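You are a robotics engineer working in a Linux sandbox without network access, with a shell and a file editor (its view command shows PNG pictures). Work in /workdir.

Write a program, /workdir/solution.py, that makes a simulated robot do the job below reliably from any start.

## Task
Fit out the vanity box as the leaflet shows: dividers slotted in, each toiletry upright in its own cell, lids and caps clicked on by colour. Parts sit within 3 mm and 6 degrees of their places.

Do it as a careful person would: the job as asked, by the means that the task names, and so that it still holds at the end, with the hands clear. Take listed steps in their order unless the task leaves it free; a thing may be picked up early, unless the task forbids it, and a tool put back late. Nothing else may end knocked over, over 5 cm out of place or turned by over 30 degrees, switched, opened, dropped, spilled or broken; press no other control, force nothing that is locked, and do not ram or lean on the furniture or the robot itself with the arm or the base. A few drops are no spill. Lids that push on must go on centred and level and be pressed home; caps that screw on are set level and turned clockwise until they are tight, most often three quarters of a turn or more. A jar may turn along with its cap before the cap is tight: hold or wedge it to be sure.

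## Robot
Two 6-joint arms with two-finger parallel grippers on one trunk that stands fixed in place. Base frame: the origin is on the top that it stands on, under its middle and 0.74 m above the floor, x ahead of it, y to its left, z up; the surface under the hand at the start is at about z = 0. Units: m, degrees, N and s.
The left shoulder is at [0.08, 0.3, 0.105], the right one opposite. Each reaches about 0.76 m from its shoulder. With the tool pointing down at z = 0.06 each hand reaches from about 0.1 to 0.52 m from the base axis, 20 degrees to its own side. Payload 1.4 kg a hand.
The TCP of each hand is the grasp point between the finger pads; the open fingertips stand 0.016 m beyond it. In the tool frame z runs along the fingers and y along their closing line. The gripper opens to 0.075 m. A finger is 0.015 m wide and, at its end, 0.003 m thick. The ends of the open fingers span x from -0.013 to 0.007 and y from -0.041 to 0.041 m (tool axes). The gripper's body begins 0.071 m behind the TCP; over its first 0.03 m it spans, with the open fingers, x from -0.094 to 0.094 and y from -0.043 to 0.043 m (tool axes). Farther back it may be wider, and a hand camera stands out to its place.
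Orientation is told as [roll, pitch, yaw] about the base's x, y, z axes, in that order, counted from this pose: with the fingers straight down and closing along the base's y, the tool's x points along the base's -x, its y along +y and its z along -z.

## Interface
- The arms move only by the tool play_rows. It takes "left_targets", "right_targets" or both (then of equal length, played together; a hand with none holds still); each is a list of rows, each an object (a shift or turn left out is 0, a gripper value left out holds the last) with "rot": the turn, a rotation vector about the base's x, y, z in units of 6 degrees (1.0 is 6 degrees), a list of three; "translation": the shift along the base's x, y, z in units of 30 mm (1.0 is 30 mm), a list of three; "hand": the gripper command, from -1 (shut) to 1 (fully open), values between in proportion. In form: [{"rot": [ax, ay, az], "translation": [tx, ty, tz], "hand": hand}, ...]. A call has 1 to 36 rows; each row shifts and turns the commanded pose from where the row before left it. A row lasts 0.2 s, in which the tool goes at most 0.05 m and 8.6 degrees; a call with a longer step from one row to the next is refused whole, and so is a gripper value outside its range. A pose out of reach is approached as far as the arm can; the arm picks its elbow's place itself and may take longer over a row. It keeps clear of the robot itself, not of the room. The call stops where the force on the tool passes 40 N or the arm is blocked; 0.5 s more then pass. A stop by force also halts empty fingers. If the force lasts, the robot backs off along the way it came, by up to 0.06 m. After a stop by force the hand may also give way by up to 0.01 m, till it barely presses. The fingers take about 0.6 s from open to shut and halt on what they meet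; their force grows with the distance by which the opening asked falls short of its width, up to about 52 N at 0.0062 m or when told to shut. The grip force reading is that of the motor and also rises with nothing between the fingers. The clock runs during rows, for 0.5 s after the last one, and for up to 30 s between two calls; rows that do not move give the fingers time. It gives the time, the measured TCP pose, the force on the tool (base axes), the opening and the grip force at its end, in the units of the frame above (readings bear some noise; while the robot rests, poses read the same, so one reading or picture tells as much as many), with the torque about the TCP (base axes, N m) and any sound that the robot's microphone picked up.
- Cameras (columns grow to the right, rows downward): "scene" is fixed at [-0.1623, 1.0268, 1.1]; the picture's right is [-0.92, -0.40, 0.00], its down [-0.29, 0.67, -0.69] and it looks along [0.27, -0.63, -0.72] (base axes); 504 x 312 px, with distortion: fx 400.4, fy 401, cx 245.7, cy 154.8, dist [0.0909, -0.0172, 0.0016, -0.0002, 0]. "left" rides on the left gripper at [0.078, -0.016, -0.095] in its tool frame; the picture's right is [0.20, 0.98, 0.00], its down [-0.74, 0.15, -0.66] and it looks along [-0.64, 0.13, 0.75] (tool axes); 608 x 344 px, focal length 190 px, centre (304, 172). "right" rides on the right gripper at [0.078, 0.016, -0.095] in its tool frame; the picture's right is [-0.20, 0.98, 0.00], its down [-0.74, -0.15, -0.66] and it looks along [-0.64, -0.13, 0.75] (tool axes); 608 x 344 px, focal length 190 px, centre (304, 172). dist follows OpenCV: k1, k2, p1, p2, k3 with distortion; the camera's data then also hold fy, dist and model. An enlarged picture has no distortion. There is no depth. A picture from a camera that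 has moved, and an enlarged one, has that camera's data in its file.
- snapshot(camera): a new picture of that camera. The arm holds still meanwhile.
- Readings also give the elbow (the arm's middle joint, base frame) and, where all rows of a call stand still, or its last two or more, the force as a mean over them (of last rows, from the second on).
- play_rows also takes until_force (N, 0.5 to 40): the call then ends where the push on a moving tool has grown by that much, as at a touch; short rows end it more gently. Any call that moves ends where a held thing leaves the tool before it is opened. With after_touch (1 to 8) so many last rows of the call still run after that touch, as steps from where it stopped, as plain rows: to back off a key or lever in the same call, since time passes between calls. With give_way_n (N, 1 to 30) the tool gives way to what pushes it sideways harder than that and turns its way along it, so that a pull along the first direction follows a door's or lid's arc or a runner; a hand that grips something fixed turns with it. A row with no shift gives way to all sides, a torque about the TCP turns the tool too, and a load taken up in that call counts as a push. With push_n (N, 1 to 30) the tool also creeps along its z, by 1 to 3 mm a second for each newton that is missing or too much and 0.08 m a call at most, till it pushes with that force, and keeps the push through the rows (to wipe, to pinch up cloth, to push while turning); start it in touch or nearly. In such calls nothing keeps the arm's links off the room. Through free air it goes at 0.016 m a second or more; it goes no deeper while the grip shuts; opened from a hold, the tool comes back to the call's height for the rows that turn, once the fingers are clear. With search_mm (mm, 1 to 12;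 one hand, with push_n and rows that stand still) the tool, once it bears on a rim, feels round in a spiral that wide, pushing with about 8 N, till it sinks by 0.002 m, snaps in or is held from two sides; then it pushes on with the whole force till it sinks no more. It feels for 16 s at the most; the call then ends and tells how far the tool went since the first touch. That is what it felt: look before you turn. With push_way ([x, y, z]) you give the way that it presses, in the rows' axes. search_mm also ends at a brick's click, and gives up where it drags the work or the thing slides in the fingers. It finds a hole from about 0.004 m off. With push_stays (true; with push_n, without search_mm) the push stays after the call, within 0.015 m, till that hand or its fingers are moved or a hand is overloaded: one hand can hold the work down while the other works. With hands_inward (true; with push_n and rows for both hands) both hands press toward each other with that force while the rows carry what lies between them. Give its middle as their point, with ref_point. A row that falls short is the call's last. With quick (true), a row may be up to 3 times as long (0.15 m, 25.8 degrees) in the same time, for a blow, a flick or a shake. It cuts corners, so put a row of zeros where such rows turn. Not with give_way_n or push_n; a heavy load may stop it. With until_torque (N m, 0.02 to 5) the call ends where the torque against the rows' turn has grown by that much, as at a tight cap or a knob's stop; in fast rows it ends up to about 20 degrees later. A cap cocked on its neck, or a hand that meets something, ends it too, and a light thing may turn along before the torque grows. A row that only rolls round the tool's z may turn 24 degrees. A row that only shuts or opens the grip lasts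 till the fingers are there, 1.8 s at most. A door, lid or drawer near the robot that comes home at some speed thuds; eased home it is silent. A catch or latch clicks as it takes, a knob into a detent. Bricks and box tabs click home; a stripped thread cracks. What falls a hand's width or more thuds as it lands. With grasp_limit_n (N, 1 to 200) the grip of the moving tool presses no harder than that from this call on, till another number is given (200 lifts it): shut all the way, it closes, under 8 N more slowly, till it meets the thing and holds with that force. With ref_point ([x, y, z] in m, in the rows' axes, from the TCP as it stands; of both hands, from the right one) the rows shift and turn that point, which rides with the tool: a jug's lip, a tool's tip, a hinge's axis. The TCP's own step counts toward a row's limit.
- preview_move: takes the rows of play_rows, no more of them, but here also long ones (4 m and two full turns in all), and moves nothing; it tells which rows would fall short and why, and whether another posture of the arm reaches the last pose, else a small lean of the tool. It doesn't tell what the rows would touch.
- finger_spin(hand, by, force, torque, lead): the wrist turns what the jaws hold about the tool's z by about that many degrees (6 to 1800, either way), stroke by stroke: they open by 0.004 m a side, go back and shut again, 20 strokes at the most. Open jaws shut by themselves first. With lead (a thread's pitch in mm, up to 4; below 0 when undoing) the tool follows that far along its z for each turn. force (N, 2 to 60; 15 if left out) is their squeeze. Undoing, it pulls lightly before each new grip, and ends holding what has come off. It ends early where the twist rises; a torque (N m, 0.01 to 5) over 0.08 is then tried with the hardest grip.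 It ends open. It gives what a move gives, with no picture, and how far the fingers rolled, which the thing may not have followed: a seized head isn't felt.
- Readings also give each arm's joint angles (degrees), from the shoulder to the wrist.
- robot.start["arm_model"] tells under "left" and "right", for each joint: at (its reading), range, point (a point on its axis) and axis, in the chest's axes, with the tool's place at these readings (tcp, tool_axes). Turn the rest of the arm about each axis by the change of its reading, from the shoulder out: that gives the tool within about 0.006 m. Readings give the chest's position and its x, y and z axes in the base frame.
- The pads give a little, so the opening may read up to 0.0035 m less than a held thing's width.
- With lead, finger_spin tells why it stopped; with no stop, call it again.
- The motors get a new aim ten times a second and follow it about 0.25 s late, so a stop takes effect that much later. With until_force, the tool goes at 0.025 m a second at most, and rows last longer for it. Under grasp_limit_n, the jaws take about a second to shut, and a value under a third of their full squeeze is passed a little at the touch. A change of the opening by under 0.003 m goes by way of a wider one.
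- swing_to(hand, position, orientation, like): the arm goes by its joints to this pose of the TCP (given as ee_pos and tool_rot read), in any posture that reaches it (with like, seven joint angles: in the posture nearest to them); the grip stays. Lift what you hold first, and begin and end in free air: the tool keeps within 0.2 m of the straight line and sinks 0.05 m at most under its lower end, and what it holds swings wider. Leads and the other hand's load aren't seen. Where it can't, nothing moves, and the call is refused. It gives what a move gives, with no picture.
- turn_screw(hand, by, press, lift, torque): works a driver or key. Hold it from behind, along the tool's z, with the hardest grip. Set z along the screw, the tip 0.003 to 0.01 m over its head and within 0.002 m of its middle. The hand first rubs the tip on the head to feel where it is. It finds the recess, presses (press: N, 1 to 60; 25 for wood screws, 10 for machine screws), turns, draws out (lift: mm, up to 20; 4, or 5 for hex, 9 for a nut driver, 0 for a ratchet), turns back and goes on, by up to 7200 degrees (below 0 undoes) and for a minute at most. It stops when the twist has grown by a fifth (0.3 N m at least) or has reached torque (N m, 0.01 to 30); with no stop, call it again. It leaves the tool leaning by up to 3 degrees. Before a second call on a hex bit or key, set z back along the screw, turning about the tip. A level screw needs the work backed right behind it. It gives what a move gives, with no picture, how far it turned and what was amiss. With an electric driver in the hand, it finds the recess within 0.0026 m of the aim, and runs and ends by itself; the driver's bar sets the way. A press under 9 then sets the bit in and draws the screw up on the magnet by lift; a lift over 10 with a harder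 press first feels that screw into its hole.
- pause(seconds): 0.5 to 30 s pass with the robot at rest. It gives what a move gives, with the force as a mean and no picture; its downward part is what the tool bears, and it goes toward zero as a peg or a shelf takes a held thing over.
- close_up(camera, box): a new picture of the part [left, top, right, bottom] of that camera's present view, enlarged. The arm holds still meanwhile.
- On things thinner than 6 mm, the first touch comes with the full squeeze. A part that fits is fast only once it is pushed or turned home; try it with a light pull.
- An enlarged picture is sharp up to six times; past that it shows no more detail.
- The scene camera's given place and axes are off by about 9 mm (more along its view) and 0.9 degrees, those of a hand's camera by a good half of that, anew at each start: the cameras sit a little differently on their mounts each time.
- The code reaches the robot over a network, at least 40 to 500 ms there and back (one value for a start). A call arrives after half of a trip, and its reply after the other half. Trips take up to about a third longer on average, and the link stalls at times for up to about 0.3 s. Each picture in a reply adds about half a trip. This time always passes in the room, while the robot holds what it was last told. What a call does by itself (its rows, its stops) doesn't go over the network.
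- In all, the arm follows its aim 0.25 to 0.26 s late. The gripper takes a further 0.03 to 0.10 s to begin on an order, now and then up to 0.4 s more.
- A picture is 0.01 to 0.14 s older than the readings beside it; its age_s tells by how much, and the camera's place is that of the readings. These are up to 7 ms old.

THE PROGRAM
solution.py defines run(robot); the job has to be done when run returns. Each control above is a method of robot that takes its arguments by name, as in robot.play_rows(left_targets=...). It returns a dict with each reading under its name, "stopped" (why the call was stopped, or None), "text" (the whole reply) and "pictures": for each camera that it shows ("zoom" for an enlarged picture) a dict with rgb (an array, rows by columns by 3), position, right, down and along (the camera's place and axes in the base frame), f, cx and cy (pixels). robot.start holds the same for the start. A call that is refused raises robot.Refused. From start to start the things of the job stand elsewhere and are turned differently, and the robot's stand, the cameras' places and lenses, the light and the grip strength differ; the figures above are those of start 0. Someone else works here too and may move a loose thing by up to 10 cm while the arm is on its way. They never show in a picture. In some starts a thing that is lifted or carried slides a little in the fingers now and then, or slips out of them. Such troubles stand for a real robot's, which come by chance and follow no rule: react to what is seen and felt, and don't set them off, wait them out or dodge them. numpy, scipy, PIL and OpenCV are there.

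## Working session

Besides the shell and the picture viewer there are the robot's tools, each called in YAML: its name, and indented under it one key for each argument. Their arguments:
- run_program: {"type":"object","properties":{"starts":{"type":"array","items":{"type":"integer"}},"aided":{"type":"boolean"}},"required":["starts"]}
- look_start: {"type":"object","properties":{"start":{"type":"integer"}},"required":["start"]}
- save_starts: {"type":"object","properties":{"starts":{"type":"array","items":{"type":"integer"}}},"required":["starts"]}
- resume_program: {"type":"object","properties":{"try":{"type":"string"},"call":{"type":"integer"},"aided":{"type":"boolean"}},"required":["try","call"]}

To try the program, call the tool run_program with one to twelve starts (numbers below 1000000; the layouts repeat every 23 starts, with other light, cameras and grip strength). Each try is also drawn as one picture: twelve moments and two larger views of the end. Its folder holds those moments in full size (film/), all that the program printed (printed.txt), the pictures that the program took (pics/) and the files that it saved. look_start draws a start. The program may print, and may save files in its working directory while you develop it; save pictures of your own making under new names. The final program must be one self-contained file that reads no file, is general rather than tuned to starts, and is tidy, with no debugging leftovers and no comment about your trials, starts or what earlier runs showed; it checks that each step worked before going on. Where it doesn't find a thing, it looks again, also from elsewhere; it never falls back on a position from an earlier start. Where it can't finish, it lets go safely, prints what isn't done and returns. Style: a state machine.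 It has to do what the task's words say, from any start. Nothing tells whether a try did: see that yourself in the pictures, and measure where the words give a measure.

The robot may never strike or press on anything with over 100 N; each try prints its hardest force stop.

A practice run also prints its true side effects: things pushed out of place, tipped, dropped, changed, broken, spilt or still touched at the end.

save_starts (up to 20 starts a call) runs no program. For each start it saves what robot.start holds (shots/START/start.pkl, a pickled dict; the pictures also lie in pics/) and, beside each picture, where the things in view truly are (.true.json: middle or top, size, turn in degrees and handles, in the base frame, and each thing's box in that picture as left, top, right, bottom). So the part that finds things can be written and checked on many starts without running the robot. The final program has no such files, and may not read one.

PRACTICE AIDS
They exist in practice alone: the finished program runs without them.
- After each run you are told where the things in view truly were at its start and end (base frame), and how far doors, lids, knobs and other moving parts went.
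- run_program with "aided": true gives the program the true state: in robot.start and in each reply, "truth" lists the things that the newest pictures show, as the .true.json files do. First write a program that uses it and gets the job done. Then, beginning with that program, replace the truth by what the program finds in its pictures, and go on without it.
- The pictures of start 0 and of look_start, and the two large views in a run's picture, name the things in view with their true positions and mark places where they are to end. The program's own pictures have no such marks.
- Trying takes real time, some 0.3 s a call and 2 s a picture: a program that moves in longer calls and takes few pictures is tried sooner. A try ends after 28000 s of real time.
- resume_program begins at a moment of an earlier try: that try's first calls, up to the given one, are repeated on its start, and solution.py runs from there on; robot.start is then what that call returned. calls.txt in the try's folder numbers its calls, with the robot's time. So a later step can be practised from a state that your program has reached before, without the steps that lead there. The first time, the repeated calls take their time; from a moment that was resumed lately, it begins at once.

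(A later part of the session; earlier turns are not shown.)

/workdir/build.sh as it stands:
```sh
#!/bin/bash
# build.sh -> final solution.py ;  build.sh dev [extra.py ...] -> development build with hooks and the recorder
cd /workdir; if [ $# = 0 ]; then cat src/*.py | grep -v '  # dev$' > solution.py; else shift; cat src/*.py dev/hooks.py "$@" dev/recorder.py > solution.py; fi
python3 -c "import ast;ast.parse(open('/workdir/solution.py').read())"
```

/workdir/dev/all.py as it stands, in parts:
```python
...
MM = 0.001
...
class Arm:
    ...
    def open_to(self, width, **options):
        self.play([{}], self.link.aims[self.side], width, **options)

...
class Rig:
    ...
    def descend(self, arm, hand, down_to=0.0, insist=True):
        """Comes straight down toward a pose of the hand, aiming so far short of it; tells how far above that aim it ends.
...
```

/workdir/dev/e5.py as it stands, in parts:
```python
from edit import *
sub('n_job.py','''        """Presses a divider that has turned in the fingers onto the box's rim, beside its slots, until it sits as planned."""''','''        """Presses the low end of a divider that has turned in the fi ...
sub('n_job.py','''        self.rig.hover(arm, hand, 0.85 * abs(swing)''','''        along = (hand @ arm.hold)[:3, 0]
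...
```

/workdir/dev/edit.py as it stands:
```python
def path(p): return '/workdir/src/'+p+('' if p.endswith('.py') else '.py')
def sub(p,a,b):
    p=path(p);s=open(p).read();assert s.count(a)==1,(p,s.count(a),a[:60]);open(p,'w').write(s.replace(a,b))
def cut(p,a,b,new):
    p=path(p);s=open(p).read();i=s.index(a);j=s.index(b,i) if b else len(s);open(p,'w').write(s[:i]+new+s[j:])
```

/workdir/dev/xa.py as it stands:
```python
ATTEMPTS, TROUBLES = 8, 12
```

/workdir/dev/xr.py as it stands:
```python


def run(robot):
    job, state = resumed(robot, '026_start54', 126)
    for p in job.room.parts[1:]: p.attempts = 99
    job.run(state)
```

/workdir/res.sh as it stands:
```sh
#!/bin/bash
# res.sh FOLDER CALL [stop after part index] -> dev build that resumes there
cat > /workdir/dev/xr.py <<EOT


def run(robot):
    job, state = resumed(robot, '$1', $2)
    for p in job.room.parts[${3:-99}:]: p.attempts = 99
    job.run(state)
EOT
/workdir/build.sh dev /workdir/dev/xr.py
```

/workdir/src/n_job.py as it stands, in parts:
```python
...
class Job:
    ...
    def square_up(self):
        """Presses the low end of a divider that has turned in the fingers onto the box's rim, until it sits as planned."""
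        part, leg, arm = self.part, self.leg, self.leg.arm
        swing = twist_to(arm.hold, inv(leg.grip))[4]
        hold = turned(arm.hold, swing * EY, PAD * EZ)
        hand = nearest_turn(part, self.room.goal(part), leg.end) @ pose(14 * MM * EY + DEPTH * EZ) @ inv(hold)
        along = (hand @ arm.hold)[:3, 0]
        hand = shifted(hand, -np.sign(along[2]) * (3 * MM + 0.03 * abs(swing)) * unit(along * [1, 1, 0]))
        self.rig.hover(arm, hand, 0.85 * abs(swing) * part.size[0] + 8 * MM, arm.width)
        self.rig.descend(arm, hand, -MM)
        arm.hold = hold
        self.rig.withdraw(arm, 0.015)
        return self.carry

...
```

```bash
cd /workdir/dev && cat > e6.py <<'E'
from edit import *
sub('n_job.py','''        self.rig.descend(arm, hand, -MM)
        arm.hold = hold
''','''        arm.open_to(0, grasp_limit_n=10)
        self.rig.descend(arm, hand, -MM)
        arm.open_to(0, grasp_limit_n=200)
        arm.hold = hold
''')
sub('n_job.py','''"""Presses the low end of a divider that has turned in the fingers onto the box's rim, until it sits as planned."""''','''"""Rests the low end of a divider that has turned in the fingers on the box's rim, and lets it turn back in a light grip."""''')
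E
python e6.py; cd /workdir; ./res.sh 026_start54 126 1
```

```text
(no output)
```

resume_program:
  try: "026_start54"
  call: 126
  aided: true

```text
start 54: the program ran to its end; ended at 310 s after 52 calls; force stops 0; side effects: none; picture: runs/030_start54/film.png
truly, at the start (base frame, m): vanity box middle [0.377, 0.012, 0.023], turned -87.0 degrees; long divider middle [0.209, 0.346, 0.025], turned -89.0 degrees; short divider middle [0.309, 0.348, 0.025], turned -89.0 degrees; long divider middle [0.259, 0.347, 0.025], turned -89.0 degrees; short divider middle [0.359, 0.349, 0.025], turned -89.0 degrees; rose water bottle middle [0.12, 0.413, 0.021], turned -88.0 degrees; hair oil bottle middle [0.354, 0.155, 0.038], turned -10.0 degrees; talc tin middle [0.14, 0.063, 0.051], turned -89.0 degrees; cotton bud tub middle [0.464, -0.206, 0.048], turned -54.0 degrees; sandal soap carton middle [0.446, -0.452, 0.033], turned -160.0 degrees; henna carton middle [0.298, -0.322, 0.046], turned -87.0 degrees; cold cream pot middle [0.523, -0.288, 0.032], turned -88.0 degrees; balm pot middle [0.093, -0.019, 0.028], turned 175.0 degrees; face clay pot middle [0.39, -0.151, 0.036], turned 169.0 degrees; rose water cap middle [0.299, -0.424, 0.01], turned -64.0 degrees; hair oil cap middle [0.32, -0.262, 0.018], turned -69.0 degrees
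truly, at the end (base frame, m): vanity box middle [0.377, 0.012, 0.023], turned -87.0 degrees; long divider middle [0.405, 0.013, 0.027], turned 93.0 degrees; short divider middle [0.309, 0.348, 0.025], turned -89.0 degrees; long divider middle [0.259, 0.347, 0.025], turned -89.0 degrees; short divider middle [0.359, 0.349, 0.025], turned -89.0 degrees; rose water bottle middle [0.12, 0.413, 0.021], turned -88.0 degrees; hair oil bottle middle [0.354, 0.155, 0.038], turned -10.0 degrees; talc tin middle [0.14, 0.063, 0.051], turned -89.0 degrees; cotton bud tub middle [0.464, -0.206, 0.048], turned -54.0 degrees; sandal soap carton middle [0.446, -0.452, 0.033], turned -160.0 degrees; henna carton middle [0.298, -0.322, 0.046], turned -87.0 degrees; cold cream pot middle [0.523, -0.288, 0.032], turned -88.0 degrees; balm pot middle [0.093, -0.019, 0.028], turned 175.0 degrees; face clay pot middle [0.39, -0.151, 0.036], turned 169.0 degrees; rose water cap middle [0.299, -0.424, 0.01], turned -64.0 degrees; hair oil cap middle [0.32, -0.262, 0.018], turned -69.0 degrees
Not done: long divider, short divider, short divider, rose water bottle, hair oil bottle, talc tin, hair oil cap, rose water cap, cotton bud tub, sandal soap carton, henna carton, cold cream pot, balm pot, face clay pot, cold cream lid, balm lid, face clay lid
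calls 52 pics 11 real 104 cpu 5 MB 154
```

```bash
cd /workdir; grep -v drift runs/030_start54/say.txt | cut -c1-150 | grep -v register | head -20
```

```text
[126] == recover t=252
[129] == resume t=256
[129] == replan t=256
[129] == square_up t=256
[139] == carry t=270
[141] == slot_in t=272
[145] held ['0.90/1746'] [ 1.2 -0.1  0.9  0.3 -0.6 -0.2]
[151] line up 41 [-0.   0.4 -0.3  0.4 -0.6  0.2]
[153] held ['0.92/1627'] [-0.2  0.  -0.2 -0.   0.1 -0. ]
[155] line up 38 [ 0.1 -0.  -0.2  0.7 -1.  -0.1]
[156] line up 34 [ 0.3  0.2  0.3  0.8 -0.9 -0.1]
[158] held ['0.91/920'] [-0.9 -0.3 -0.4 -0.1  0.2  0. ]
[158] lowered 24 [20.9 21.8] [ 0.7  0.6 20.8  0.1 -0.1 -0.1]
[161] held ['0.82/892'] [ 0.4  0.  -0.3 -0.1 -0.   0. ]
[161] lowered 12 [10.5 11. ] [-0.1  0.1  9.9  0.   0.   0. ]
[165] held ['0.84/830'] [ 0.   0.4 -2.3 -0.7 -0.4  0.2]
[165] lowered -2 [1.  0.4] [-0.9 -0.5 -2.4 -0.   0.2 -0.1]
[165] == release t=293
[169] == check t=298
[174] inspect ['0.84/1730']
```

```bash
cd /workdir; ./build.sh dev dev/xa.py; rm -rf src_023; cp -r src src_031; df -h /workdir | tail -1
```

```text
/dev/vda        252G  6.0G   76G   8% /
```

run_program:
  starts: [62,63,64,65,66,67,68,69]
  aided: true

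```text
start 62: the program ran to its end; ended at 1505 s after 1076 calls; force stops 0; side effects: none; picture: runs/031_start62/film.png
truly, at the start (base frame, m): vanity box middle [0.315, 0.206, 0.023], turned -95.0 degrees; long divider middle [0.163, 0.485, 0.025], turned -90.0 degrees; short divider middle [0.263, 0.485, 0.025], turned -90.0 degrees; long divider middle [0.213, 0.485, 0.025], turned -90.0 degrees; short divider middle [0.313, 0.485, 0.025], turned -90.0 degrees; rose water bottle middle [0.351, 0.393, 0.05], turned -92.0 degrees; hair oil bottle middle [0.073, 0.488, 0.047], turned -119.0 degrees; talc tin middle [0.589, 0.465, 0.051], turned -84.0 degrees; cotton bud tub middle [0.101, 0.039, 0.04], turned 92.0 degrees; sandal soap carton middle [0.432, -0.335, 0.033], turned 179.0 degrees; henna carton middle [0.37, 0.043, 0.042], turned -95.0 degrees; cold cream pot middle [0.135, -0.214, 0.036], turned -126.0 degrees; balm pot middle [0.079, -0.074, 0.028], turned 136.0 degrees; face clay pot middle [0.508, -0.222, 0.028], turned 60.0 degrees; rose water cap middle [0.26, -0.241, 0.018], turned -59.0 degrees; hair oil cap middle [0.248, -0.072, 0.018], turned -114.0 degrees
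truly, at the end (base frame, m): vanity box middle [0.315, 0.206, 0.023], turned -95.0 degrees; long divider middle [0.344, 0.203, 0.027], turned 85.0 degrees; short divider middle [0.318, 0.238, 0.027], turned 175.0 degrees; long divider middle [0.287, 0.208, 0.027], turned 85.0 degrees; short divider middle [0.313, 0.175, 0.027], turned 175.0 degrees; rose water bottle middle [0.376, 0.263, 0.052], turned -145.0 degrees; hair oil bottle middle [0.371, 0.201, 0.057], turned 134.0 degrees; talc tin middle [0.366, 0.138, 0.061], turned -70.0 degrees; cotton bud tub middle [0.321, 0.269, 0.05], turned -58.0 degrees; sandal soap carton middle [0.315, 0.207, 0.043], turned -95.0 degrees; henna carton middle [0.308, 0.143, 0.048], turned -94.0 degrees; cold cream pot middle [0.263, 0.274, 0.038], turned -93.0 degrees; balm pot middle [0.258, 0.211, 0.038], turned -14.0 degrees; face clay pot middle [0.253, 0.15, 0.038], turned 85.0 degrees; rose water cap middle [0.376, 0.263, 0.092], turned -80.0 degrees; hair oil cap middle [0.371, 0.201, 0.102], turned -67.0 degrees
slot_in, long divider: the robot would not get there
carry, long divider: the robot would not get there
approach, rose water cap: no clear way
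approach, rose water cap: no clear way
The vanity box is fitted out.
calls 1076 pics 262 real 2451 cpu 274 MB 405

start 63: the program ran to its end; ended at 1654 s after 1024 calls; force stops 0; side effects: none; picture: runs/031_start63/film.png
truly, at the start (base frame, m): vanity box middle [0.325, 0.132, 0.023], turned 109.0 degrees; long divider middle [0.213, 0.435, 0.025], turned -90.0 degrees; short divider middle [0.313, 0.435, 0.025], turned -90.0 degrees; long divider middle [0.263, 0.435, 0.025], turned -90.0 degrees; short divider middle [0.363, 0.435, 0.025], turned -90.0 degrees; rose water bottle middle [0.47, 0.368, 0.05], turned -161.0 degrees; hair oil bottle middle [0.358, 0.645, 0.021], turned -180.0 degrees; talc tin middle [0.561, 0.611, 0.051], turned 138.0 degrees; cotton bud tub middle [0.425, -0.053, 0.048], turned -75.0 degrees; sandal soap carton middle [0.355, -0.135, 0.041], turned 118.0 degrees; henna carton middle [0.475, -0.161, 0.046], turned 179.0 degrees; cold cream pot middle [0.355, -0.334, 0.028], turned -33.0 degrees; balm pot middle [0.337, -0.055, 0.036], turned 96.0 degrees; face clay pot middle [0.583, -0.219, 0.028], turned 60.0 degrees; rose water cap middle [0.162, -0.33, 0.01], turned 133.0 degrees; hair oil cap middle [0.29, -0.129, 0.018], turned 153.0 degrees
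truly, at the end (base frame, m): vanity box middle [0.325, 0.132, 0.023], turned 109.0 degrees; long divider middle [0.298, 0.123, 0.027], turned 109.0 degrees; short divider middle [0.334, 0.102, 0.027], turned -161.0 degrees; long divider middle [0.351, 0.141, 0.027], turned 109.0 degrees; short divider middle [0.314, 0.162, 0.027], turned -161.0 degrees; hair oil bottle middle [0.271, 0.114, 0.057], turned 12.0 degrees; talc tin middle [0.25, 0.173, 0.061], turned 28.0 degrees; cotton bud tub middle [0.345, 0.073, 0.05], turned -65.0 degrees; sandal soap carton middle [0.324, 0.132, 0.043], turned 108.0 degrees; henna carton middle [0.305, 0.193, 0.048], turned 110.0 degrees; cold cream pot middle [0.398, 0.092, 0.038], turned 56.0 degrees; balm pot middle [0.378, 0.151, 0.038], turned -60.0 degrees; face clay pot middle [0.358, 0.211, 0.038], turned -89.0 degrees; cold cream lid middle [0.398, 0.092, 0.064], turned -176.0 degrees; balm lid middle [0.378, 0.151, 0.064], turned 38.0 degrees; face clay lid middle [0.358, 0.211, 0.064], turned -113.0 degrees
seek, face clay lid: no place to look from
The vanity box is fitted out.
calls 1024 pics 244 real 2531 cpu 243 MB 393

start 64: the program ran to its end; ended at 1376 s after 1041 calls; force stops 0; side effects: none; picture: runs/031_start64/film.png
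truly, at the start (base frame, m): vanity box middle [0.374, 0.119, 0.023], turned -175.0 degrees; long divider middle [0.199, 0.425, 0.025], turned -93.0 degrees; short divider middle [0.299, 0.421, 0.025], turned -93.0 degrees; long divider middle [0.249, 0.423, 0.025], turned -93.0 degrees; short divider middle [0.349, 0.419, 0.025], turned -93.0 degrees; rose water bottle middle [0.498, 0.615, 0.042], turned 62.0 degrees; hair oil bottle middle [0.326, 0.236, 0.048], turned 105.0 degrees; talc tin middle [0.312, 0.613, 0.022], turned 178.0 degrees; cotton bud tub middle [0.616, -0.224, 0.04], turned 115.0 degrees; sandal soap carton middle [0.293, -0.195, 0.041], turned 30.0 degrees; henna carton middle [0.33, -0.384, 0.038], turned -16.0 degrees; cold cream pot middle [0.406, -0.041, 0.036], turned -110.0 degrees; balm pot middle [0.564, -0.387, 0.028], turned 114.0 degrees; face clay pot middle [0.16, -0.237, 0.031], turned -155.0 degrees; hair oil cap middle [0.281, -0.101, 0.018], turned -159.0 degrees; cold cream lid middle [0.171, 0.139, 0.007], turned 63.0 degrees
truly, at the end (base frame, m): vanity box middle [0.374, 0.119, 0.023], turned -175.0 degrees; long divider middle [0.376, 0.09, 0.027], turned -175.0 degrees; short divider middle [0.405, 0.122, 0.027], turned 95.0 degrees; long divider middle [0.372, 0.148, 0.027], turned -175.0 degrees; short divider middle [0.343, 0.116, 0.027], turned 95.0 degrees; rose water bottle middle [0.441, 0.067, 0.052], turned -19.0 degrees; hair oil bottle middle [0.378, 0.061, 0.057], turned 150.0 degrees; talc tin middle [0.316, 0.058, 0.061], turned 170.0 degrees; cotton bud tub middle [0.437, 0.125, 0.05], turned -177.0 degrees; sandal soap carton middle [0.375, 0.12, 0.043], turned 5.0 degrees; henna carton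 middle [0.31, 0.115, 0.048], turned -175.0 degrees; cold cream pot middle [0.432, 0.181, 0.038], turned -133.0 degrees; balm pot middle [0.369, 0.176, 0.038], turned 49.0 degrees; face clay pot middle [0.305, 0.17, 0.038], turned -112.0 degrees; rose water cap middle [0.441, 0.067, 0.092], turned -138.0 degrees; hair oil cap middle [0.378, 0.061, 0.102], turned 81.0 degrees
The vanity box is fitted out.
calls 1041 pics 244 real 2283 cpu 228 MB 397

start 65: the program ran to its end; ended at 1400 s after 1071 calls; force stops 0; side effects: none; picture: runs/031_start65/film.png
truly, at the start (base frame, m): vanity box middle [0.278, 0.041, 0.023], turned -105.0 degrees; long divider middle [0.213, 0.335, 0.025], turned -90.0 degrees; short divider middle [0.313, 0.335, 0.025], turned -90.0 degrees; long divider middle [0.263, 0.335, 0.025], turned -90.0 degrees; short divider middle [0.363, 0.335, 0.025], turned -90.0 degrees; rose water bottle middle [0.376, 0.548, 0.021], turned -3.0 degrees; hair oil bottle middle [0.475, 0.152, 0.047], turned -40.0 degrees; talc tin middle [0.129, 0.213, 0.051], turned 177.0 degrees; cotton bud tub middle [0.402, -0.242, 0.048], turned -43.0 degrees; sandal soap carton middle [0.383, -0.46, 0.033], turned 179.0 degrees; henna carton middle [0.501, -0.296, 0.046], turned -105.0 degrees; cold cream pot middle [0.389, -0.153, 0.036], turned 110.0 degrees; balm pot middle [0.262, -0.174, 0.036], turned 120.0 degrees; face clay pot middle [0.202, -0.322, 0.036], turned 93.0 degrees; rose water cap middle [0.319, -0.353, 0.018], turned -41.0 degrees; hair oil cap middle [0.314, -0.236, 0.018], turned -173.0 degrees
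truly, at the end (base frame, m): vanity box middle [0.278, 0.041, 0.023], turned -105.0 degrees; long divider middle [0.306, 0.033, 0.027], turned 75.0 degrees; short divider middle [0.286, 0.071, 0.027], turned 165.0 degrees; long divider middle [0.251, 0.048, 0.027], turned 75.0 degrees; short divider middle [0.27, 0.01, 0.027], turned 165.0 degrees; rose water bottle middle [0.35, 0.087, 0.052], turned 64.0 degrees; hair oil bottle middle [0.333, 0.026, 0.057], turned -72.0 degrees; talc tin middle [0.315, -0.035, 0.061], turned 26.0 degrees; cotton bud tub middle [0.295, 0.1, 0.05], turned -130.0 degrees; sandal soap carton middle [0.278, 0.041, 0.043], turned -106.0 degrees; henna carton middle [0.262, -0.02, 0.048], turned -107.0 degrees; cold cream pot middle [0.24, 0.117, 0.038], turned 111.0 degrees; balm pot middle [0.224, 0.055, 0.038], turned 178.0 degrees; face clay pot middle [0.207, -0.006, 0.038], turned -89.0 degrees; rose water cap middle [0.35, 0.087, 0.092], turned 34.0 degrees; hair oil cap middle [0.333, 0.026, 0.102], turned -163.0 degrees
slot_in, short divider: as it is held, there is no room for the fingers
slot_in, short divider: it sticks in its slots
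slot_in, short divider: it sticks in its slots
The vanity box is fitted out.
calls 1071 pics 255 real 2402 cpu 275 MB 396

start 66: the program ran to its end; ended at 1390 s after 1046 calls; force stops 0; side effects: none; picture: runs/031_start66/film.png
truly, at the start (base frame, m): vanity box middle [0.291, 0.172, 0.023], turned -90.0 degrees; long divider middle [0.213, 0.435, 0.025], turned -90.0 degrees; short divider middle [0.313, 0.435, 0.025], turned -90.0 degrees; long divider middle [0.263, 0.435, 0.025], turned -90.0 degrees; short divider middle [0.363, 0.435, 0.025], turned -90.0 degrees; rose water bottle middle [0.589, 0.496, 0.042], turned -163.0 degrees; hair oil bottle middle [0.145, 0.528, 0.047], turned -15.0 degrees; talc tin middle [0.478, 0.095, 0.051], turned 171.0 degrees; cotton bud tub middle [0.1, 0.111, 0.04], turned 94.0 degrees; sandal soap carton middle [0.445, -0.272, 0.041], turned 148.0 degrees; henna carton middle [0.305, -0.065, 0.046], turned -20.0 degrees; cold cream pot middle [0.489, -0.191, 0.036], turned -48.0 degrees; balm pot middle [0.252, -0.335, 0.028], turned -79.0 degrees; face clay pot middle [0.34, -0.173, 0.036], turned 43.0 degrees; rose water cap middle [0.267, -0.256, 0.018], turned 54.0 degrees; hair oil cap middle [0.262, -0.18, 0.018], turned 109.0 degrees
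truly, at the end (base frame, m): vanity box middle [0.29, 0.172, 0.023], turned -90.0 degrees; long divider middle [0.319, 0.173, 0.027], turned 90.0 degrees; short divider middle [0.29, 0.204, 0.027], turned -180.0 degrees; long divider middle [0.261, 0.172, 0.027], turned 90.0 degrees; short divider middle [0.29, 0.141, 0.027], turned -180.0 degrees; rose water bottle middle [0.347, 0.236, 0.052], turned -62.0 degrees; hair oil bottle middle [0.342, 0.171, 0.057], turned -99.0 degrees; talc tin middle [0.348, 0.109, 0.061], turned 173.0 degrees; cotton bud tub middle [0.29, 0.234, 0.05], turned 162.0 degrees; sandal soap carton middle [0.29, 0.173, 0.043], turned -90.0 degrees; henna carton middle [0.292, 0.108, 0.048], turned 91.0 degrees; cold cream pot middle [0.234, 0.235, 0.038], turned -57.0 degrees; balm pot middle [0.234, 0.172, 0.038], turned -93.0 degrees; face clay pot middle [0.233, 0.109, 0.038], turned 74.0 degrees; rose water cap middle [0.347, 0.236, 0.092], turned 73.0 degrees; hair oil cap middle [0.342, 0.171, 0.102], turned 31.0 degrees
seek, face clay lid: no place to look from
The vanity box is fitted out.
calls 1046 pics 267 real 2336 cpu 267 MB 420

start 67: the program ran to its end; ended at 1645 s after 1171 calls; force stops 0; side effects: none; picture: runs/031_start67/film.png
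truly, at the start (base frame, m): vanity box middle [0.367, -0.177, 0.023], turned -4.0 degrees; long divider middle [0.206, 0.136, 0.025], turned -92.0 degrees; short divider middle [0.306, 0.132, 0.025], turned -92.0 degrees; long divider middle [0.256, 0.134, 0.025], turned -92.0 degrees; short divider middle [0.356, 0.13, 0.025], turned -92.0 degrees; rose water bottle middle [0.413, 0.256, 0.05], turned -109.0 degrees; hair oil bottle middle [0.665, 0.277, 0.047], turned 24.0 degrees; talc tin middle [0.413, 0.15, 0.059], turned 139.0 degrees; cotton bud tub middle [0.557, -0.447, 0.04], turned -62.0 degrees; sandal soap carton middle [0.233, -0.383, 0.041], turned -49.0 degrees; henna carton middle [0.373, -0.535, 0.046], turned 113.0 degrees; cold cream pot middle [0.409, -0.644, 0.028], turned 164.0 degrees; balm pot middle [0.469, -0.343, 0.036], turned 22.0 degrees; face clay pot middle [0.517, -0.627, 0.028], turned -88.0 degrees; rose water cap middle [0.233, -0.589, 0.018], turned -29.0 degrees; hair oil cap middle [0.284, -0.495, 0.018], turned 96.0 degrees
truly, at the end (base frame, m): vanity box middle [0.368, -0.177, 0.023], turned -4.0 degrees; long divider middle [0.37, -0.148, 0.027], turned 177.0 degrees; short divider middle [0.337, -0.175, 0.027], turned -94.0 degrees; long divider middle [0.367, -0.205, 0.027], turned 176.0 degrees; short divider middle [0.4, -0.179, 0.027], turned -94.0 degrees; rose water bottle middle [0.309, -0.116, 0.052], turned -151.0 degrees; hair oil bottle middle [0.372, -0.119, 0.057], turned -44.0 degrees; talc tin middle [0.434, -0.124, 0.061], turned 105.0 degrees; cotton bud tub middle [0.307, -0.173, 0.05], turned -15.0 degrees; sandal soap carton middle [0.368, -0.177, 0.043], turned -3.0 degrees; henna carton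 middle [0.431, -0.181, 0.048], turned 176.0 degrees; cold cream pot middle [0.302, -0.23, 0.038], turned -86.0 degrees; balm pot middle [0.364, -0.234, 0.038], turned -21.0 degrees; face clay pot middle [0.429, -0.239, 0.038], turned -8.0 degrees; rose water cap middle [0.309, -0.116, 0.092], turned -82.0 degrees; hair oil cap middle [0.372, -0.119, 0.102], turned 2.0 degrees
put_on, face clay lid: the robot did not get there
release, face clay lid: something holds the hand back
grasp, face clay lid: the fingers do not get round it
recover, face clay lid: something holds the hand back
put_on, face clay lid: the part does not show in the fingers
grasp, face clay pot: the fingers do not get round it
recover, face clay pot: something holds the hand back
grasp, face clay pot: something holds the hand back
grasp, face clay pot: something holds the hand back
grasp, face clay pot: the fingers do not get round it
recover, face clay pot: something holds the hand back
recover, face clay pot: something holds the hand back
Not done: face clay pot
calls 1171 pics 266 real 2748 cpu 224 MB 417

start 68: the program ran to its end; ended at 1242 s after 913 calls; force stops 0; side effects: none; picture: runs/031_start68/film.png
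truly, at the start (base frame, m): vanity box middle [0.312, -0.186, 0.023], turned -59.0 degrees; long divider middle [0.15, 0.112, 0.025], turned -92.0 degrees; short divider middle [0.25, 0.109, 0.025], turned -92.0 degrees; long divider middle [0.2, 0.11, 0.025], turned -92.0 degrees; short divider middle [0.3, 0.107, 0.025], turned -92.0 degrees; rose water bottle middle [0.557, 0.081, 0.042], turned 86.0 degrees; hair oil bottle middle [0.359, 0.011, 0.055], turned -52.0 degrees; talc tin middle [0.394, 0.185, 0.059], turned 9.0 degrees; cotton bud tub middle [0.432, -0.47, 0.048], turned -29.0 degrees; sandal soap carton middle [0.482, -0.59, 0.037], turned -6.0 degrees; henna carton middle [0.507, -0.66, 0.038], turned 179.0 degrees; cold cream pot middle [0.407, -0.748, 0.028], turned 92.0 degrees; balm pot middle [0.29, -0.418, 0.036], turned 114.0 degrees; face clay pot middle [0.068, -0.565, 0.028], turned 154.0 degrees; rose water cap middle [0.273, -0.58, 0.018], turned -51.0 degrees; hair oil cap middle [0.265, -0.494, 0.018], turned 87.0 degrees
truly, at the end (base frame, m): vanity box middle [0.312, -0.186, 0.023], turned -59.0 degrees; long divider middle [0.337, -0.171, 0.027], turned 121.0 degrees; short divider middle [0.296, -0.159, 0.027], turned -149.0 degrees; long divider middle [0.288, -0.2, 0.027], turned 121.0 degrees; short divider middle [0.329, -0.212, 0.027], turned -149.0 degrees; rose water bottle middle [0.329, -0.102, 0.052], turned 81.0 degrees; hair oil bottle middle [0.36, -0.156, 0.057], turned 76.0 degrees; talc tin middle [0.394, -0.21, 0.061], turned 17.0 degrees; cotton bud tub middle [0.28, -0.132, 0.05], turned 33.0 degrees; sandal soap carton middle [0.312, -0.184, 0.043], turned -59.0 degrees; henna carton middle [0.344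, -0.241, 0.048], turned -59.0 degrees; cold cream pot middle [0.232, -0.162, 0.038], turned 134.0 degrees; balm pot middle [0.264, -0.215, 0.038], turned 160.0 degrees; face clay pot middle [0.296, -0.269, 0.038], turned 30.0 degrees; rose water cap middle [0.329, -0.102, 0.092], turned 54.0 degrees; hair oil cap middle [0.36, -0.156, 0.102], turned -133.0 degrees
The vanity box is fitted out.
calls 913 pics 235 real 2071 cpu 204 MB 392

start 69: the program ran to its end; ended at 1671 s after 931 calls; force stops 0; side effects: none; picture: runs/031_start69/film.png
truly, at the start (base frame, m): vanity box middle [0.29, 0.154, 0.023], turned -177.0 degrees; long divider middle [0.163, 0.485, 0.025], turned -90.0 degrees; short divider middle [0.263, 0.485, 0.025], turned -90.0 degrees; long divider middle [0.213, 0.485, 0.025], turned -90.0 degrees; short divider middle [0.313, 0.485, 0.025], turned -90.0 degrees; rose water bottle middle [0.239, 0.615, 0.05], turned 179.0 degrees; hair oil bottle middle [0.298, 0.321, 0.047], turned 95.0 degrees; talc tin middle [0.593, 0.497, 0.051], turned -33.0 degrees; cotton bud tub middle [0.304, -0.298, 0.022], turned 176.0 degrees; sandal soap carton middle [0.491, -0.2, 0.033], turned -85.0 degrees; henna carton middle [0.477, -0.073, 0.038], turned 84.0 degrees; cold cream pot middle [0.371, -0.276, 0.028], turned 2.0 degrees; balm pot middle [0.037, -0.165, 0.028], turned 104.0 degrees; face clay pot middle [0.35, -0.152, 0.036], turned -175.0 degrees; rose water cap middle [0.26, -0.269, 0.012], turned 180.0 degrees; hair oil cap middle [0.255, -0.094, 0.018], turned 39.0 degrees
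truly, at the end (base frame, m): vanity box middle [0.29, 0.154, 0.023], turned -177.0 degrees; long divider middle [0.292, 0.126, 0.027], turned -177.0 degrees; short divider middle [0.322, 0.156, 0.027], turned 93.0 degrees; long divider middle [0.289, 0.183, 0.027], turned -177.0 degrees; short divider middle [0.258, 0.153, 0.027], turned 93.0 degrees; rose water bottle middle [0.355, 0.101, 0.052], turned 45.0 degrees; hair oil bottle middle [0.293, 0.098, 0.057], turned 3.0 degrees; talc tin middle [0.232, 0.095, 0.061], turned -54.0 degrees; cotton bud tub middle [0.353, 0.158, 0.05], turned 38.0 degrees; sandal soap carton middle [0.29, 0.153, 0.043], turned 3.0 degrees; henna carton middle [0.226, 0.152, 0.048], turned -176.0 degrees; cold cream pot middle [0.349, 0.214, 0.038], turned 14.0 degrees; balm pot middle [0.286, 0.211, 0.038], turned 18.0 degrees; face clay pot middle [0.224, 0.208, 0.038], turned 126.0 degrees; rose water cap middle [0.355, 0.101, 0.092], turned -63.0 degrees; hair oil cap middle [0.293, 0.098, 0.102], turned 105.0 degrees
approach, balm pot: no clear way
approach, balm pot: no clear way
approach, face clay lid: no clear way
The vanity box is fitted out.
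calls 931 pics 229 real 2517 cpu 231 MB 406
```

```bash
cd /workdir; ls runs/031_start66; grep -v drift runs/031_start66/say.txt | awk '/hair oil bottle (left|right)/{f=1} /cotton bud tub (left|right)/{f=0} f' | grep -v "register" | cut -c1-170
```

```text
calls.txt
film
film.png
log.pkl
pics
pics.bin
printed.txt
say.txt
solution.py
[360] hair oil bottle left final [3.9 0.7 1.1] lean 8 [-2.  0. 61.]
[365] recognise ['0.77/1000/0.37/t1', '0.75/1002/0.40/t1', '0.77/1007/0.36/t1', '0.19/925/0.03/t89', '0.84/1003/0.37/t1', '0.83/995/0.43/t1', '0.79/1000/0.41/t1', '0.28/9
[365] off plan [ 0.8 -2.1  1.3  0.1  0.   0. ]
[365] == grasp t=520
[369] grasp miss [ 0.2 -0.5 -0.8 -0.7  0.  -0.1] opening 61
[370] width -1.2
[372] == carry t=529
[374] == stand_in t=534
[380] held ['0.67/1780'] [-0.3  0.5  0.9 -0.5 -0.3  0.1]
[382] line up 39 [-0.   0.9 -0.3 -0.  -0.   0. ]
[394] line up 1 [-0.5 -0.  -0.3  0.3  0.2 -2.6]
[394] == release t=551
[397] == check t=554
[402] inspect ['0.67/2231']
[402] check True [-1.3  0.3  0.4 -0.1  0.2 -0. ] TRUE [-1. -1.  0.]
[402] == choose t=555
[402] == approach t=555
[402] talc tin left final [3.9 1.  0.9] lean -8 [ 2.  0. 67.]
[407] recognise ['0.68/1590/0.08/t0', '0.69/1595/0.19/t0', '0.68/1598/0.15/t0', '0.74/1595/0.09/t0', '0.74/1598/0.17/t0', '0.72/1590/0.12/t0']
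[407] off plan [0.3 1.8 0.9 0.1 0.5 0. ]
[407] == grasp t=568
[411] grasp miss [-1.   0.5 -0.3  0.4  0.5 -0.1] opening 63
[412] width -1.2
[414] == carry t=576
[416] == stand_in t=580
[422] held ['0.56/2440'] [ 2.1  0.3 -0.2 -0.2  0.1 -0. ]
[425] line up 39 [ 0.5  0.  -0.8 -0.2  0.3  0.5]
[439] line up 1 [ 1.   0.2 -0.8 -0.5 -1.1  4.7]
[439] == release t=600
[442] == check t=604
[447] inspect ['0.56/2350']
[447] check True [ 1.2 -0.2 -0.1 -0.1 -0.  -0. ] TRUE [-0.  1. -0.]
[447] == choose t=605
[447] == approach t=605
[447] hair oil cap left final [5.6 1.6 1.3] lean -16 [ 3.  0. 20.]
[452] recognise ['0.36/550/0.26/t17', '0.50/560/0.50/t156', '0.33/478/0.60/t112', '0.27/445/0.40/t86', '0.66/645/0.31/t1', '0.44/612/0.28/t172', '0.69/645/0.36/t0', '0.49
[452] off plan [ 2.5  0.8  2.7  1.1 -0.3  0. ]
[452] == grasp t=618
[459] grasp miss [-1.7 -0.7 -0.8  0.8 -1.8 -0.5] opening 45
[460] width -0.6
[462] == carry t=628
[465] == put_on t=641
[471] held ['0.78/895', '0.68/1429'] [ 0.1  0.2 -0.9 -0.3 -0.  -0.1]
[475] line up 16 [ 0.2 -0.2 -0.6 -0.1 -0.1 -0.1]
[479] held ['0.75/842', '0.70/1147'] [ 0.4 -0.2 -0.3  0.2  0.7  0.1]
[479] host [-0.7  0.4 -0.  -0.1  0.  -0. ]
[483] line up 12 [-0.4  0.1 -0.  -0.4 -0.6 -0.1]
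[484] line up 8 [-0.2  0.4  0.  -0.2  0.2  0.2]
[485] seated 1.3 [-0.1  0.3  1.3 -0.1  0.1  0.1]
[486] press 5 [ 0.2  2.5 -0.6  0.4  0.2  0.2] [2.1, -0.7, 9.3] False
[487] press 9 [-0.1  1.9 -2.1  0.6  0.3  0.2] [0.2, -0.6, 11.1] True
[487] == release t=659
[491] == check t=663
[496] inspect ['0.75/1790']
[496] check True [-1.3  0.3 -0.1 -0.2  0.2 -0. ] TRUE [-1. -1. -4.]
[496] == choose t=664
[496] == approach t=664
[496] rose water cap left  [17.9  3.7  1.2] lean -135 [ 8.  0. -2.]
[501] recognise ['0.68/572/0.91/t178', '0.92/508/0.91/t0', '0.68/575/0.98/t178', '0.91/508/0.92/t0', '0.69/570/0.94/t178', '0.30/590/0.80/t92', '0.69/572/0.90/t179', '0.9
[501] off plan [  -0.6    2.6  -17.4 -179.   -12.2   -0.1]
[501] rose water cap left final [7.1 1.5 1.2] lean 35 [-6.  0. 21.]
[504] recognise ['0.89/500/0.88/t0', '0.90/500/0.96/t0', '0.68/572/0.95/t179', '0.70/578/0.96/t179', '0.90/502/0.92/t0', '0.34/378/0.80/t98', '0.94/498/0.92/t0', '0.94/50
[504] off plan [ 0.1  0.1  2.4  0.  -0.   0. ]
[504] == grasp t=711
[511] grasp miss [ 0.5  1.1 -1.9 -0.  -0.2 -0. ] opening 42
[512] width -0.7
[514] == carry t=721
[516] == put_on t=726
[522] held ['0.83/580', '0.71/1500'] [-1.6 -0.1 -0.1  0.  -0.4 -0.1]
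[525] line up 16 [-0.   0.4 -0.9 -0.  -0.1 -0.2]
[529] held ['0.68/552', '0.69/1212'] [-0.  -0.   0.2  0.2  0.3 -0.1]
[529] host [-0.8  1.   0.4 -0.2  0.1 -0. ]
[534] line up 13 [-0.3 -0.1 -0.2 -0.  -0.4 -0.4]
[536] line up 9 [ 0.  -0.1  0.  -0.2 -0.5  0.1]
[537] seated 0.1 [-0.1 -0.1  0.1  0.1  0.1 -0.1]
[538] press 5 [-0.4  1.3 -1.1  0.3  0.2  0.2] [-2.2, -1.2, 5.6] False
[539] press 9 [-0.7  1.9 -2.6  0.5  0.3  0. ] [-0.3, -0.2, 10.5] True
[539] == release t=746
[543] == check t=750
[548] inspect ['0.85/1353']
[548] check True [-0.7  1.1 -0.1  0.1 -0.   0. ] TRUE [-1. -1. -4.]
[548] == choose t=751
[548] == approach t=751
```

```bash
cd /workdir; grep -v drift runs/031_start67/say.txt | awk '/face clay lid (left|right)/{f=1} f' | grep -v "register\|== resume\|== choose" | cut -c1-190 | head -120
```

```text
[923] face clay lid right final [6.  2.  1.8] lean 0 [ 0.  0. 18.]
[928] recognise ['0.77/1015/0.88/t1', '0.61/1112/1.00/t179', '0.61/1108/1.00/t180', '0.78/1008/0.96/t1', '0.77/1018/0.97/t1', '0.84/1008/0.88/t0', '0.66/1102/1.02/t180', '0.65/1100/1.01/t180
[928] off plan [-0.8  1.9  2.9 -0.2 -0.1  0. ]
[928] == grasp t=1320
[934] grasp miss [ 0.3 -0.4  0.   0.4  0.2  0.2] opening 63
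[935] width -1.1
[937] == carry t=1331
[939] == put_on t=1336
[945] held ['0.73/1280', '0.78/1863'] [-1.3 -0.  -1.8  0.7 -0.1  0. ]
[948] line up 14 [ 0.1 -0.3 -0.2  0.1  0.1 -0.2]
[952] held ['0.80/1030', '0.55/914'] [ 0.2 -0.1 -0.   0.1  0.2 -0. ]
[952] held ['0.79/1012', '0.54/912'] [ 0.2 -0.1 -0.1  0.2  0.3  0. ]
[952] held ['0.79/1038', '0.54/908'] [ 0.2 -0.1 -0.   0.1  0.3 -0. ]
[952] held ['0.79/1035', '0.53/909'] [ 0.2 -0.1 -0.   0.2  0.3 -0. ]
[952] held ['0.79/1022', '0.53/919'] [ 0.2 -0.1 -0.   0.2  0.3  0. ]
[952] host [ 0.6  0.9  0.7  0.4 -0.4 -0. ]
[958] line up 10 [-0.   0.1 -0.4  2.1  0.6  0.6]
[960] line up 6 [-0.1 -0.2  0.3  2.1  0.9  0.3]
[962] seated 1.5 [-0.2  0.5  1.5  0.1  0.2  0. ]
[963] press 5 [-0.4 -1.   0.3 -0.2  0.3 -0. ] [-1.1, -0.3, 9.1] False
[964] press 9 [-0.5 -0.6 -0.  -0.3  0.3 -0. ] [1.0, -0.5, 10.8] False
[965] SHORT  row 1 (row 1: the arm would meet the other arm; short by 0.004 m and 1.0 degrees)
[965] TROUBLE the robot did not get there
[965] == recover t=1364
[968] == replan t=1367
[968] == carry t=1367
[972] == put_on t=1380
[978] held ['0.65/1475', '0.59/2117'] [ 0.   0.1 -0.2 -0.4 -0.1  0.1]
[986] line up 14 [ -3.7  -2.8  -7.9  10.2 -19.9   7.9]
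[990] held ['0.56/895', '0.64/412'] [ 0.2  0.1 -0.6  0.1 -0.2  0. ]
[990] host [-0.3 -0.7  0.   0.6 -0.1 -0. ]
[998] line up 10 [  1.8  -3.4   2.2  19.6 -40.7   1. ]
[1002] line up 6 [-0.1 -1.7 -0.6  5.8 -9.2  5. ]
[1004] seated 5.3 [ 2.6 -0.6  5.3  2.6 -5.   0.2]
[1010] line up 14 [  4.   -0.9  -2.1   9.2 -27.5   0.6]
[1014] held ['0.65/732', '0.53/375'] [-0.3  0.1  0.3 -0.3 -1.  -0. ]
[1014] held ['0.41/635', '0.39/591'] [-1.2  0.1 -1.2  0.1 15.1 -0. ]
[1014] held ['0.41/635', '0.42/589'] [-1.3  0.1 -1.1  0.2 14.9 -0.1]
[1014] held ['0.30/825', '0.41/624'] [  3.8   0.2 -15.4   0.4   7.9  -0.3]
[1014] held ['0.41/652', '0.28/931'] [-1.4  0.  -0.9  0.1 15.  -0. ]
[1014] host [ 4.3 -1.5 -0.2  0.7 -0.6 -0. ]
[1023] line up 10 [  2.8  -0.7  -4.5   4.2 -12.7  -2.8]
[1026] line up 6 [  2.7  -0.6   3.2   8.7 -24.   -4. ]
[1028] seated 1.8 [ 2.5 -1.1  1.8  2.8 -5.  -0.6]
[1029] press 5 [ 1.8 -0.3  0.8  2.8 -4.6 -0. ] [-3.2, 1.2, 20.1] False
[1030] press 9 [ 1.6 -0.5 -1.2  2.6 -4.2  0.3] [-4.8, 0.6, 22.0] False
[1031] press 13 [-0.4 -1.  -5.7  2.5 -3.5  0.3] [-2.5, 1.6, 26.7] False
[1032] press 17 [-0.5 -0.7 -6.3  2.5 -3.4  0.3] [-3.2, 1.6, 30.3] False
[1032] == release t=1451
[1036] TROUBLE something holds the hand back
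[1036] == recover t=1456
[1040] == check t=1460
[1045] inspect ['0.60/1680', '0.47/911']
[1045] check False [ 0.2  0.4  4.3 -1.1  0.9  0. ] no truth
[1045] == approach t=1461
[1045] face clay lid right final [11.3  4.8  4.6] lean 0 [ 0.  0. 17.]
[1050] recognise ['0.72/825/0.40/t1', '0.05/0/-0.04/t0']
[1050] off plan [-1.3  2.1 -1.8  1.  -0.5 -0. ]
[1050] == grasp t=1475
[1058] TROUBLE the fingers do not get round it
[1058] == recover t=1484
[1062] TROUBLE something holds the hand back
[1062] == recover t=1489
[1066] == approach t=1493
[1066] face clay lid right final [15.5  6.8  6.6] lean 35 [-6.  0. 18.]
[1069] recognise ['0.74/680/0.15/t0', '0.73/48/-0.02/t0']
[1069] off plan [-0.5 -0.5  0.2 -0.7  0.   0. ]
[1069] == grasp t=1499
[1076] grasp miss [  1.6  -1.8  -2.9   3.6 -18.2  -0.3] opening 63
[1077] width -0.1
[1079] == carry t=1511
[1081] == put_on t=1515
[1087] held ['0.26/1070', '0.09/1688'] [ 2.   0.3  1.5 -0.9  1.2  1.1]
[1087] held ['0.26/902', '0.11/1659'] [ 1.5  0.5  1.7 -2.   3.8  2.6]
[1087] held ['0.28/1052', '0.11/1670'] [ 2.   0.3  2.4 -2.4  1.7  3. ]
[1087] held ['0.20/1300', '0.11/1577'] [  4.6   0.2   7.9  -0.2 -18.4   0.2]
[1087] held ['0.26/1062', '0.12/1663'] [ 2.   0.2  1.6 -1.   1.4  0.7]
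[1087] TROUBLE the part does not show in the fingers
[1087] == recover t=1521
[1088] == release t=1526
[1092] == check t=1531
[1097] inspect ['0.65/981']
[1097] check False [-5.1  1.4  0.7 -0.3 -0.1  0. ] TRUE [-5.   1.9 -1.8]
[1097] == approach t=1532
[1097] face clay pot right final [5.2 1.6 1.6] lean -8 [ 2.  0. 57.]
[1103] recognise ['0.81/960/0.47/t1', '0.82/956/0.42/t1', '0.45/973/0.54/t9', '0.82/943/0.43/t179', '0.86/967/0.52/t1', '0.86/975/0.42/t1', '0.85/963/0.44/t1', '0.85/952/0.44/t179']
[1103] off plan [-0.3  2.3  1.   0.9  0.1  0. ]
[1103] == grasp t=1552
[1113] TROUBLE the fingers do not get round it
[1113] == recover t=1564
[1117] TROUBLE something holds the hand back
[1117] == recover t=1569
[1121] == approach t=1573
[1121] face clay pot right final [9.5 3.7 3.7] lean 16 [-3.  0. 57.]
[1124] recognise ['0.72/740/0.34/t0', '0.77/728/0.33/t0']
[1124] off plan [-1.2 -0.2  0.1 -0.5  0.1  0. ]
[1124] == grasp t=1583
[1130] TROUBLE something holds the hand back
[1130] == recover t=1590
[1134] == approach t=1594
[1134] face clay pot right final [12.9  5.6  5.3] lean 35 [-6.  0. 56.]
[1137] recognise ['0.74/610/0.08/t1', '0.43/302/0.11/t58', '0.74/610/0.06/t1', '0.80/608/0.06/t1', '0.23/662/-0.17/t90', '0.80/598/0.06/t1']
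[1137] off plan [ 6.4 -2.8 -0.8 -0.2  0.5  0. ]
[1137] == grasp t=1600
[1140] TROUBLE something holds the hand back
[1140] == recover t=1604
[1145] == approach t=1610
[1145] face clay pot right final [15.8  7.   6.7] lean 8 [-2.  0. 62.]
[1148] recognise ['0.68/929/0.42/t1', '0.68/909/0.43/t1', '0.31/445/0.50/t92', '0.67/912/0.44/t179', '0.71/930/0.44/t0', '0.71/916/0.42/t0', '0.38/472/0.42/t90', '0.73/908/0.42/t180']
[1148] off plan [ 0.2  2.1 -0.1  0.  -0.2 -0. ]
[1148] == grasp t=1617
[1157] TROUBLE the fingers do not get round it
[1157] == recover t=1628
[1161] TROUBLE something holds the hand back
[1161] == recover t=1633
[1165] TROUBLE something holds the hand back
[1165] == recover t=1637
[1169] == finish t=1642
[1171] == report t=1645
```

```bash
cd /workdir && ls && wc -l src/*.py && ls runs | tail -20 && ls dev && cat build.sh res.sh
```

```text
build.sh
dev
pics
res.sh
runs
shots
solution.py
src
src_024
src_031
start0
   116 src/a_geometry.py
    57 src/b_paints.py
   196 src/c_solids.py
   197 src/d_shapes.py
   236 src/e_view.py
    99 src/f_kinematics.py
   341 src/g_arm.py
   111 src/h_search.py
   222 src/i_paths.py
    91 src/j_calibration.py
   316 src/k_room.py
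   150 src/l_grasps.py
   186 src/m_rig.py
   484 src/n_job.py
  2802 total
026_start54
026_start55
026_start56
026_start57
026_start58
026_start59
026_start60
026_start61
027_start54
028_start59
029_start54
030_start54
031_start62
031_start63
031_start64
031_start65
031_start66
031_start67
031_start68
031_start69
a.png
all.py
b.png
b1.py
b2.py
b2.sh
b2_0.pkl
b2_1.pkl
bb.sh
boxfits.pkl
c1.py
c10.py
c11.py
c12.py
c13.py
c14.py
c15.py
c16.py
c17.py
c18.py
c19.py
c2.py
c20.py
c21.py
c22.py
c23.py
c24.py
c25.py
c26.py
c27.py
c28.py
c29.py
c3.py
c30.py
c31.py
c4.py
c5.py
c6.py
c7.py
c8.py
c9.py
core.py
data.py
e1.py
e2.py
e3.py
e4.py
e5.py
e6.py
edit.py
g1.py
hooks.py
itemfits.pkl
j1.py
j2.py
j3.py
j4.py
j5.py
j6.py
j7.py
j8.py
kin.py
log.pkl
mock.py
mos0.png
mos1.png
mos10.png
mos11.png
mos12.png
mos13.png
mos14.png
mos15.png
mos16.png
mos17.png
mos18.png
mos19.png
mos2.png
mos20.png
mos21.png
mos22.png
mos3.png
mos4.png
mos5.png
mos6.png
mos7.png
mos8.png
mos9.png
mv.py
o1.txt
o2.txt
p1.py
p2.py
p3.py
p4.py
plot.py
q1.py
q2.py
q3.py
r1.py
r2.py
recorder.py
room0.pkl
room1.pkl
room10.pkl
room11.pkl
room12.pkl
room13.pkl
room14.pkl
room15.pkl
room16.pkl
room17.pkl
room18.pkl
room19.pkl
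room2.pkl
room20.pkl
room21.pkl
room22.pkl
room3.pkl
room4.pkl
room5.pkl
room6.pkl
room7.pkl
room8.pkl
room9.pkl
rp.py
sc0.png
sc1.png
sc2.png
sc3.png
sc4.png
t1.py
t2.py
t3.py
t4.py
tab.py
tile.py
v1.py
v2.py
variants.py
x1.py
x2.py
x3.py
x4.py
x5.py
x6.py
x7.py
x8.py
x9.py
xa.py
xb.py
xc.py
xr.py
z1.py
z10.py
z11.py
z2.py
z3.py
z4.py
z5.py
z6.py
z7.py
z8.py
z9.py
z9a.txt
z9b.txt
#!/bin/bash
# build.sh -> final solution.py ;  build.sh dev [extra.py ...] -> development build with hooks and the recorder
cd /workdir; if [ $# = 0 ]; then cat src/*.py | grep -v '  # dev$' > solution.py; else shift; cat src/*.py dev/hooks.py "$@" dev/recorder.py > solution.py; fi
python3 -c "import ast;ast.parse(open('/workdir/solution.py').read())"
#!/bin/bash
# res.sh FOLDER CALL [stop after part index] -> dev build that resumes there
cat > /workdir/dev/xr.py <<EOT


def run(robot):
    job, state = resumed(robot, '$1', $2)
    for p in job.room.parts[${3:-99}:]: p.attempts = 99
    job.run(state)
EOT
/workdir/build.sh dev /workdir/dev/xr.py
```

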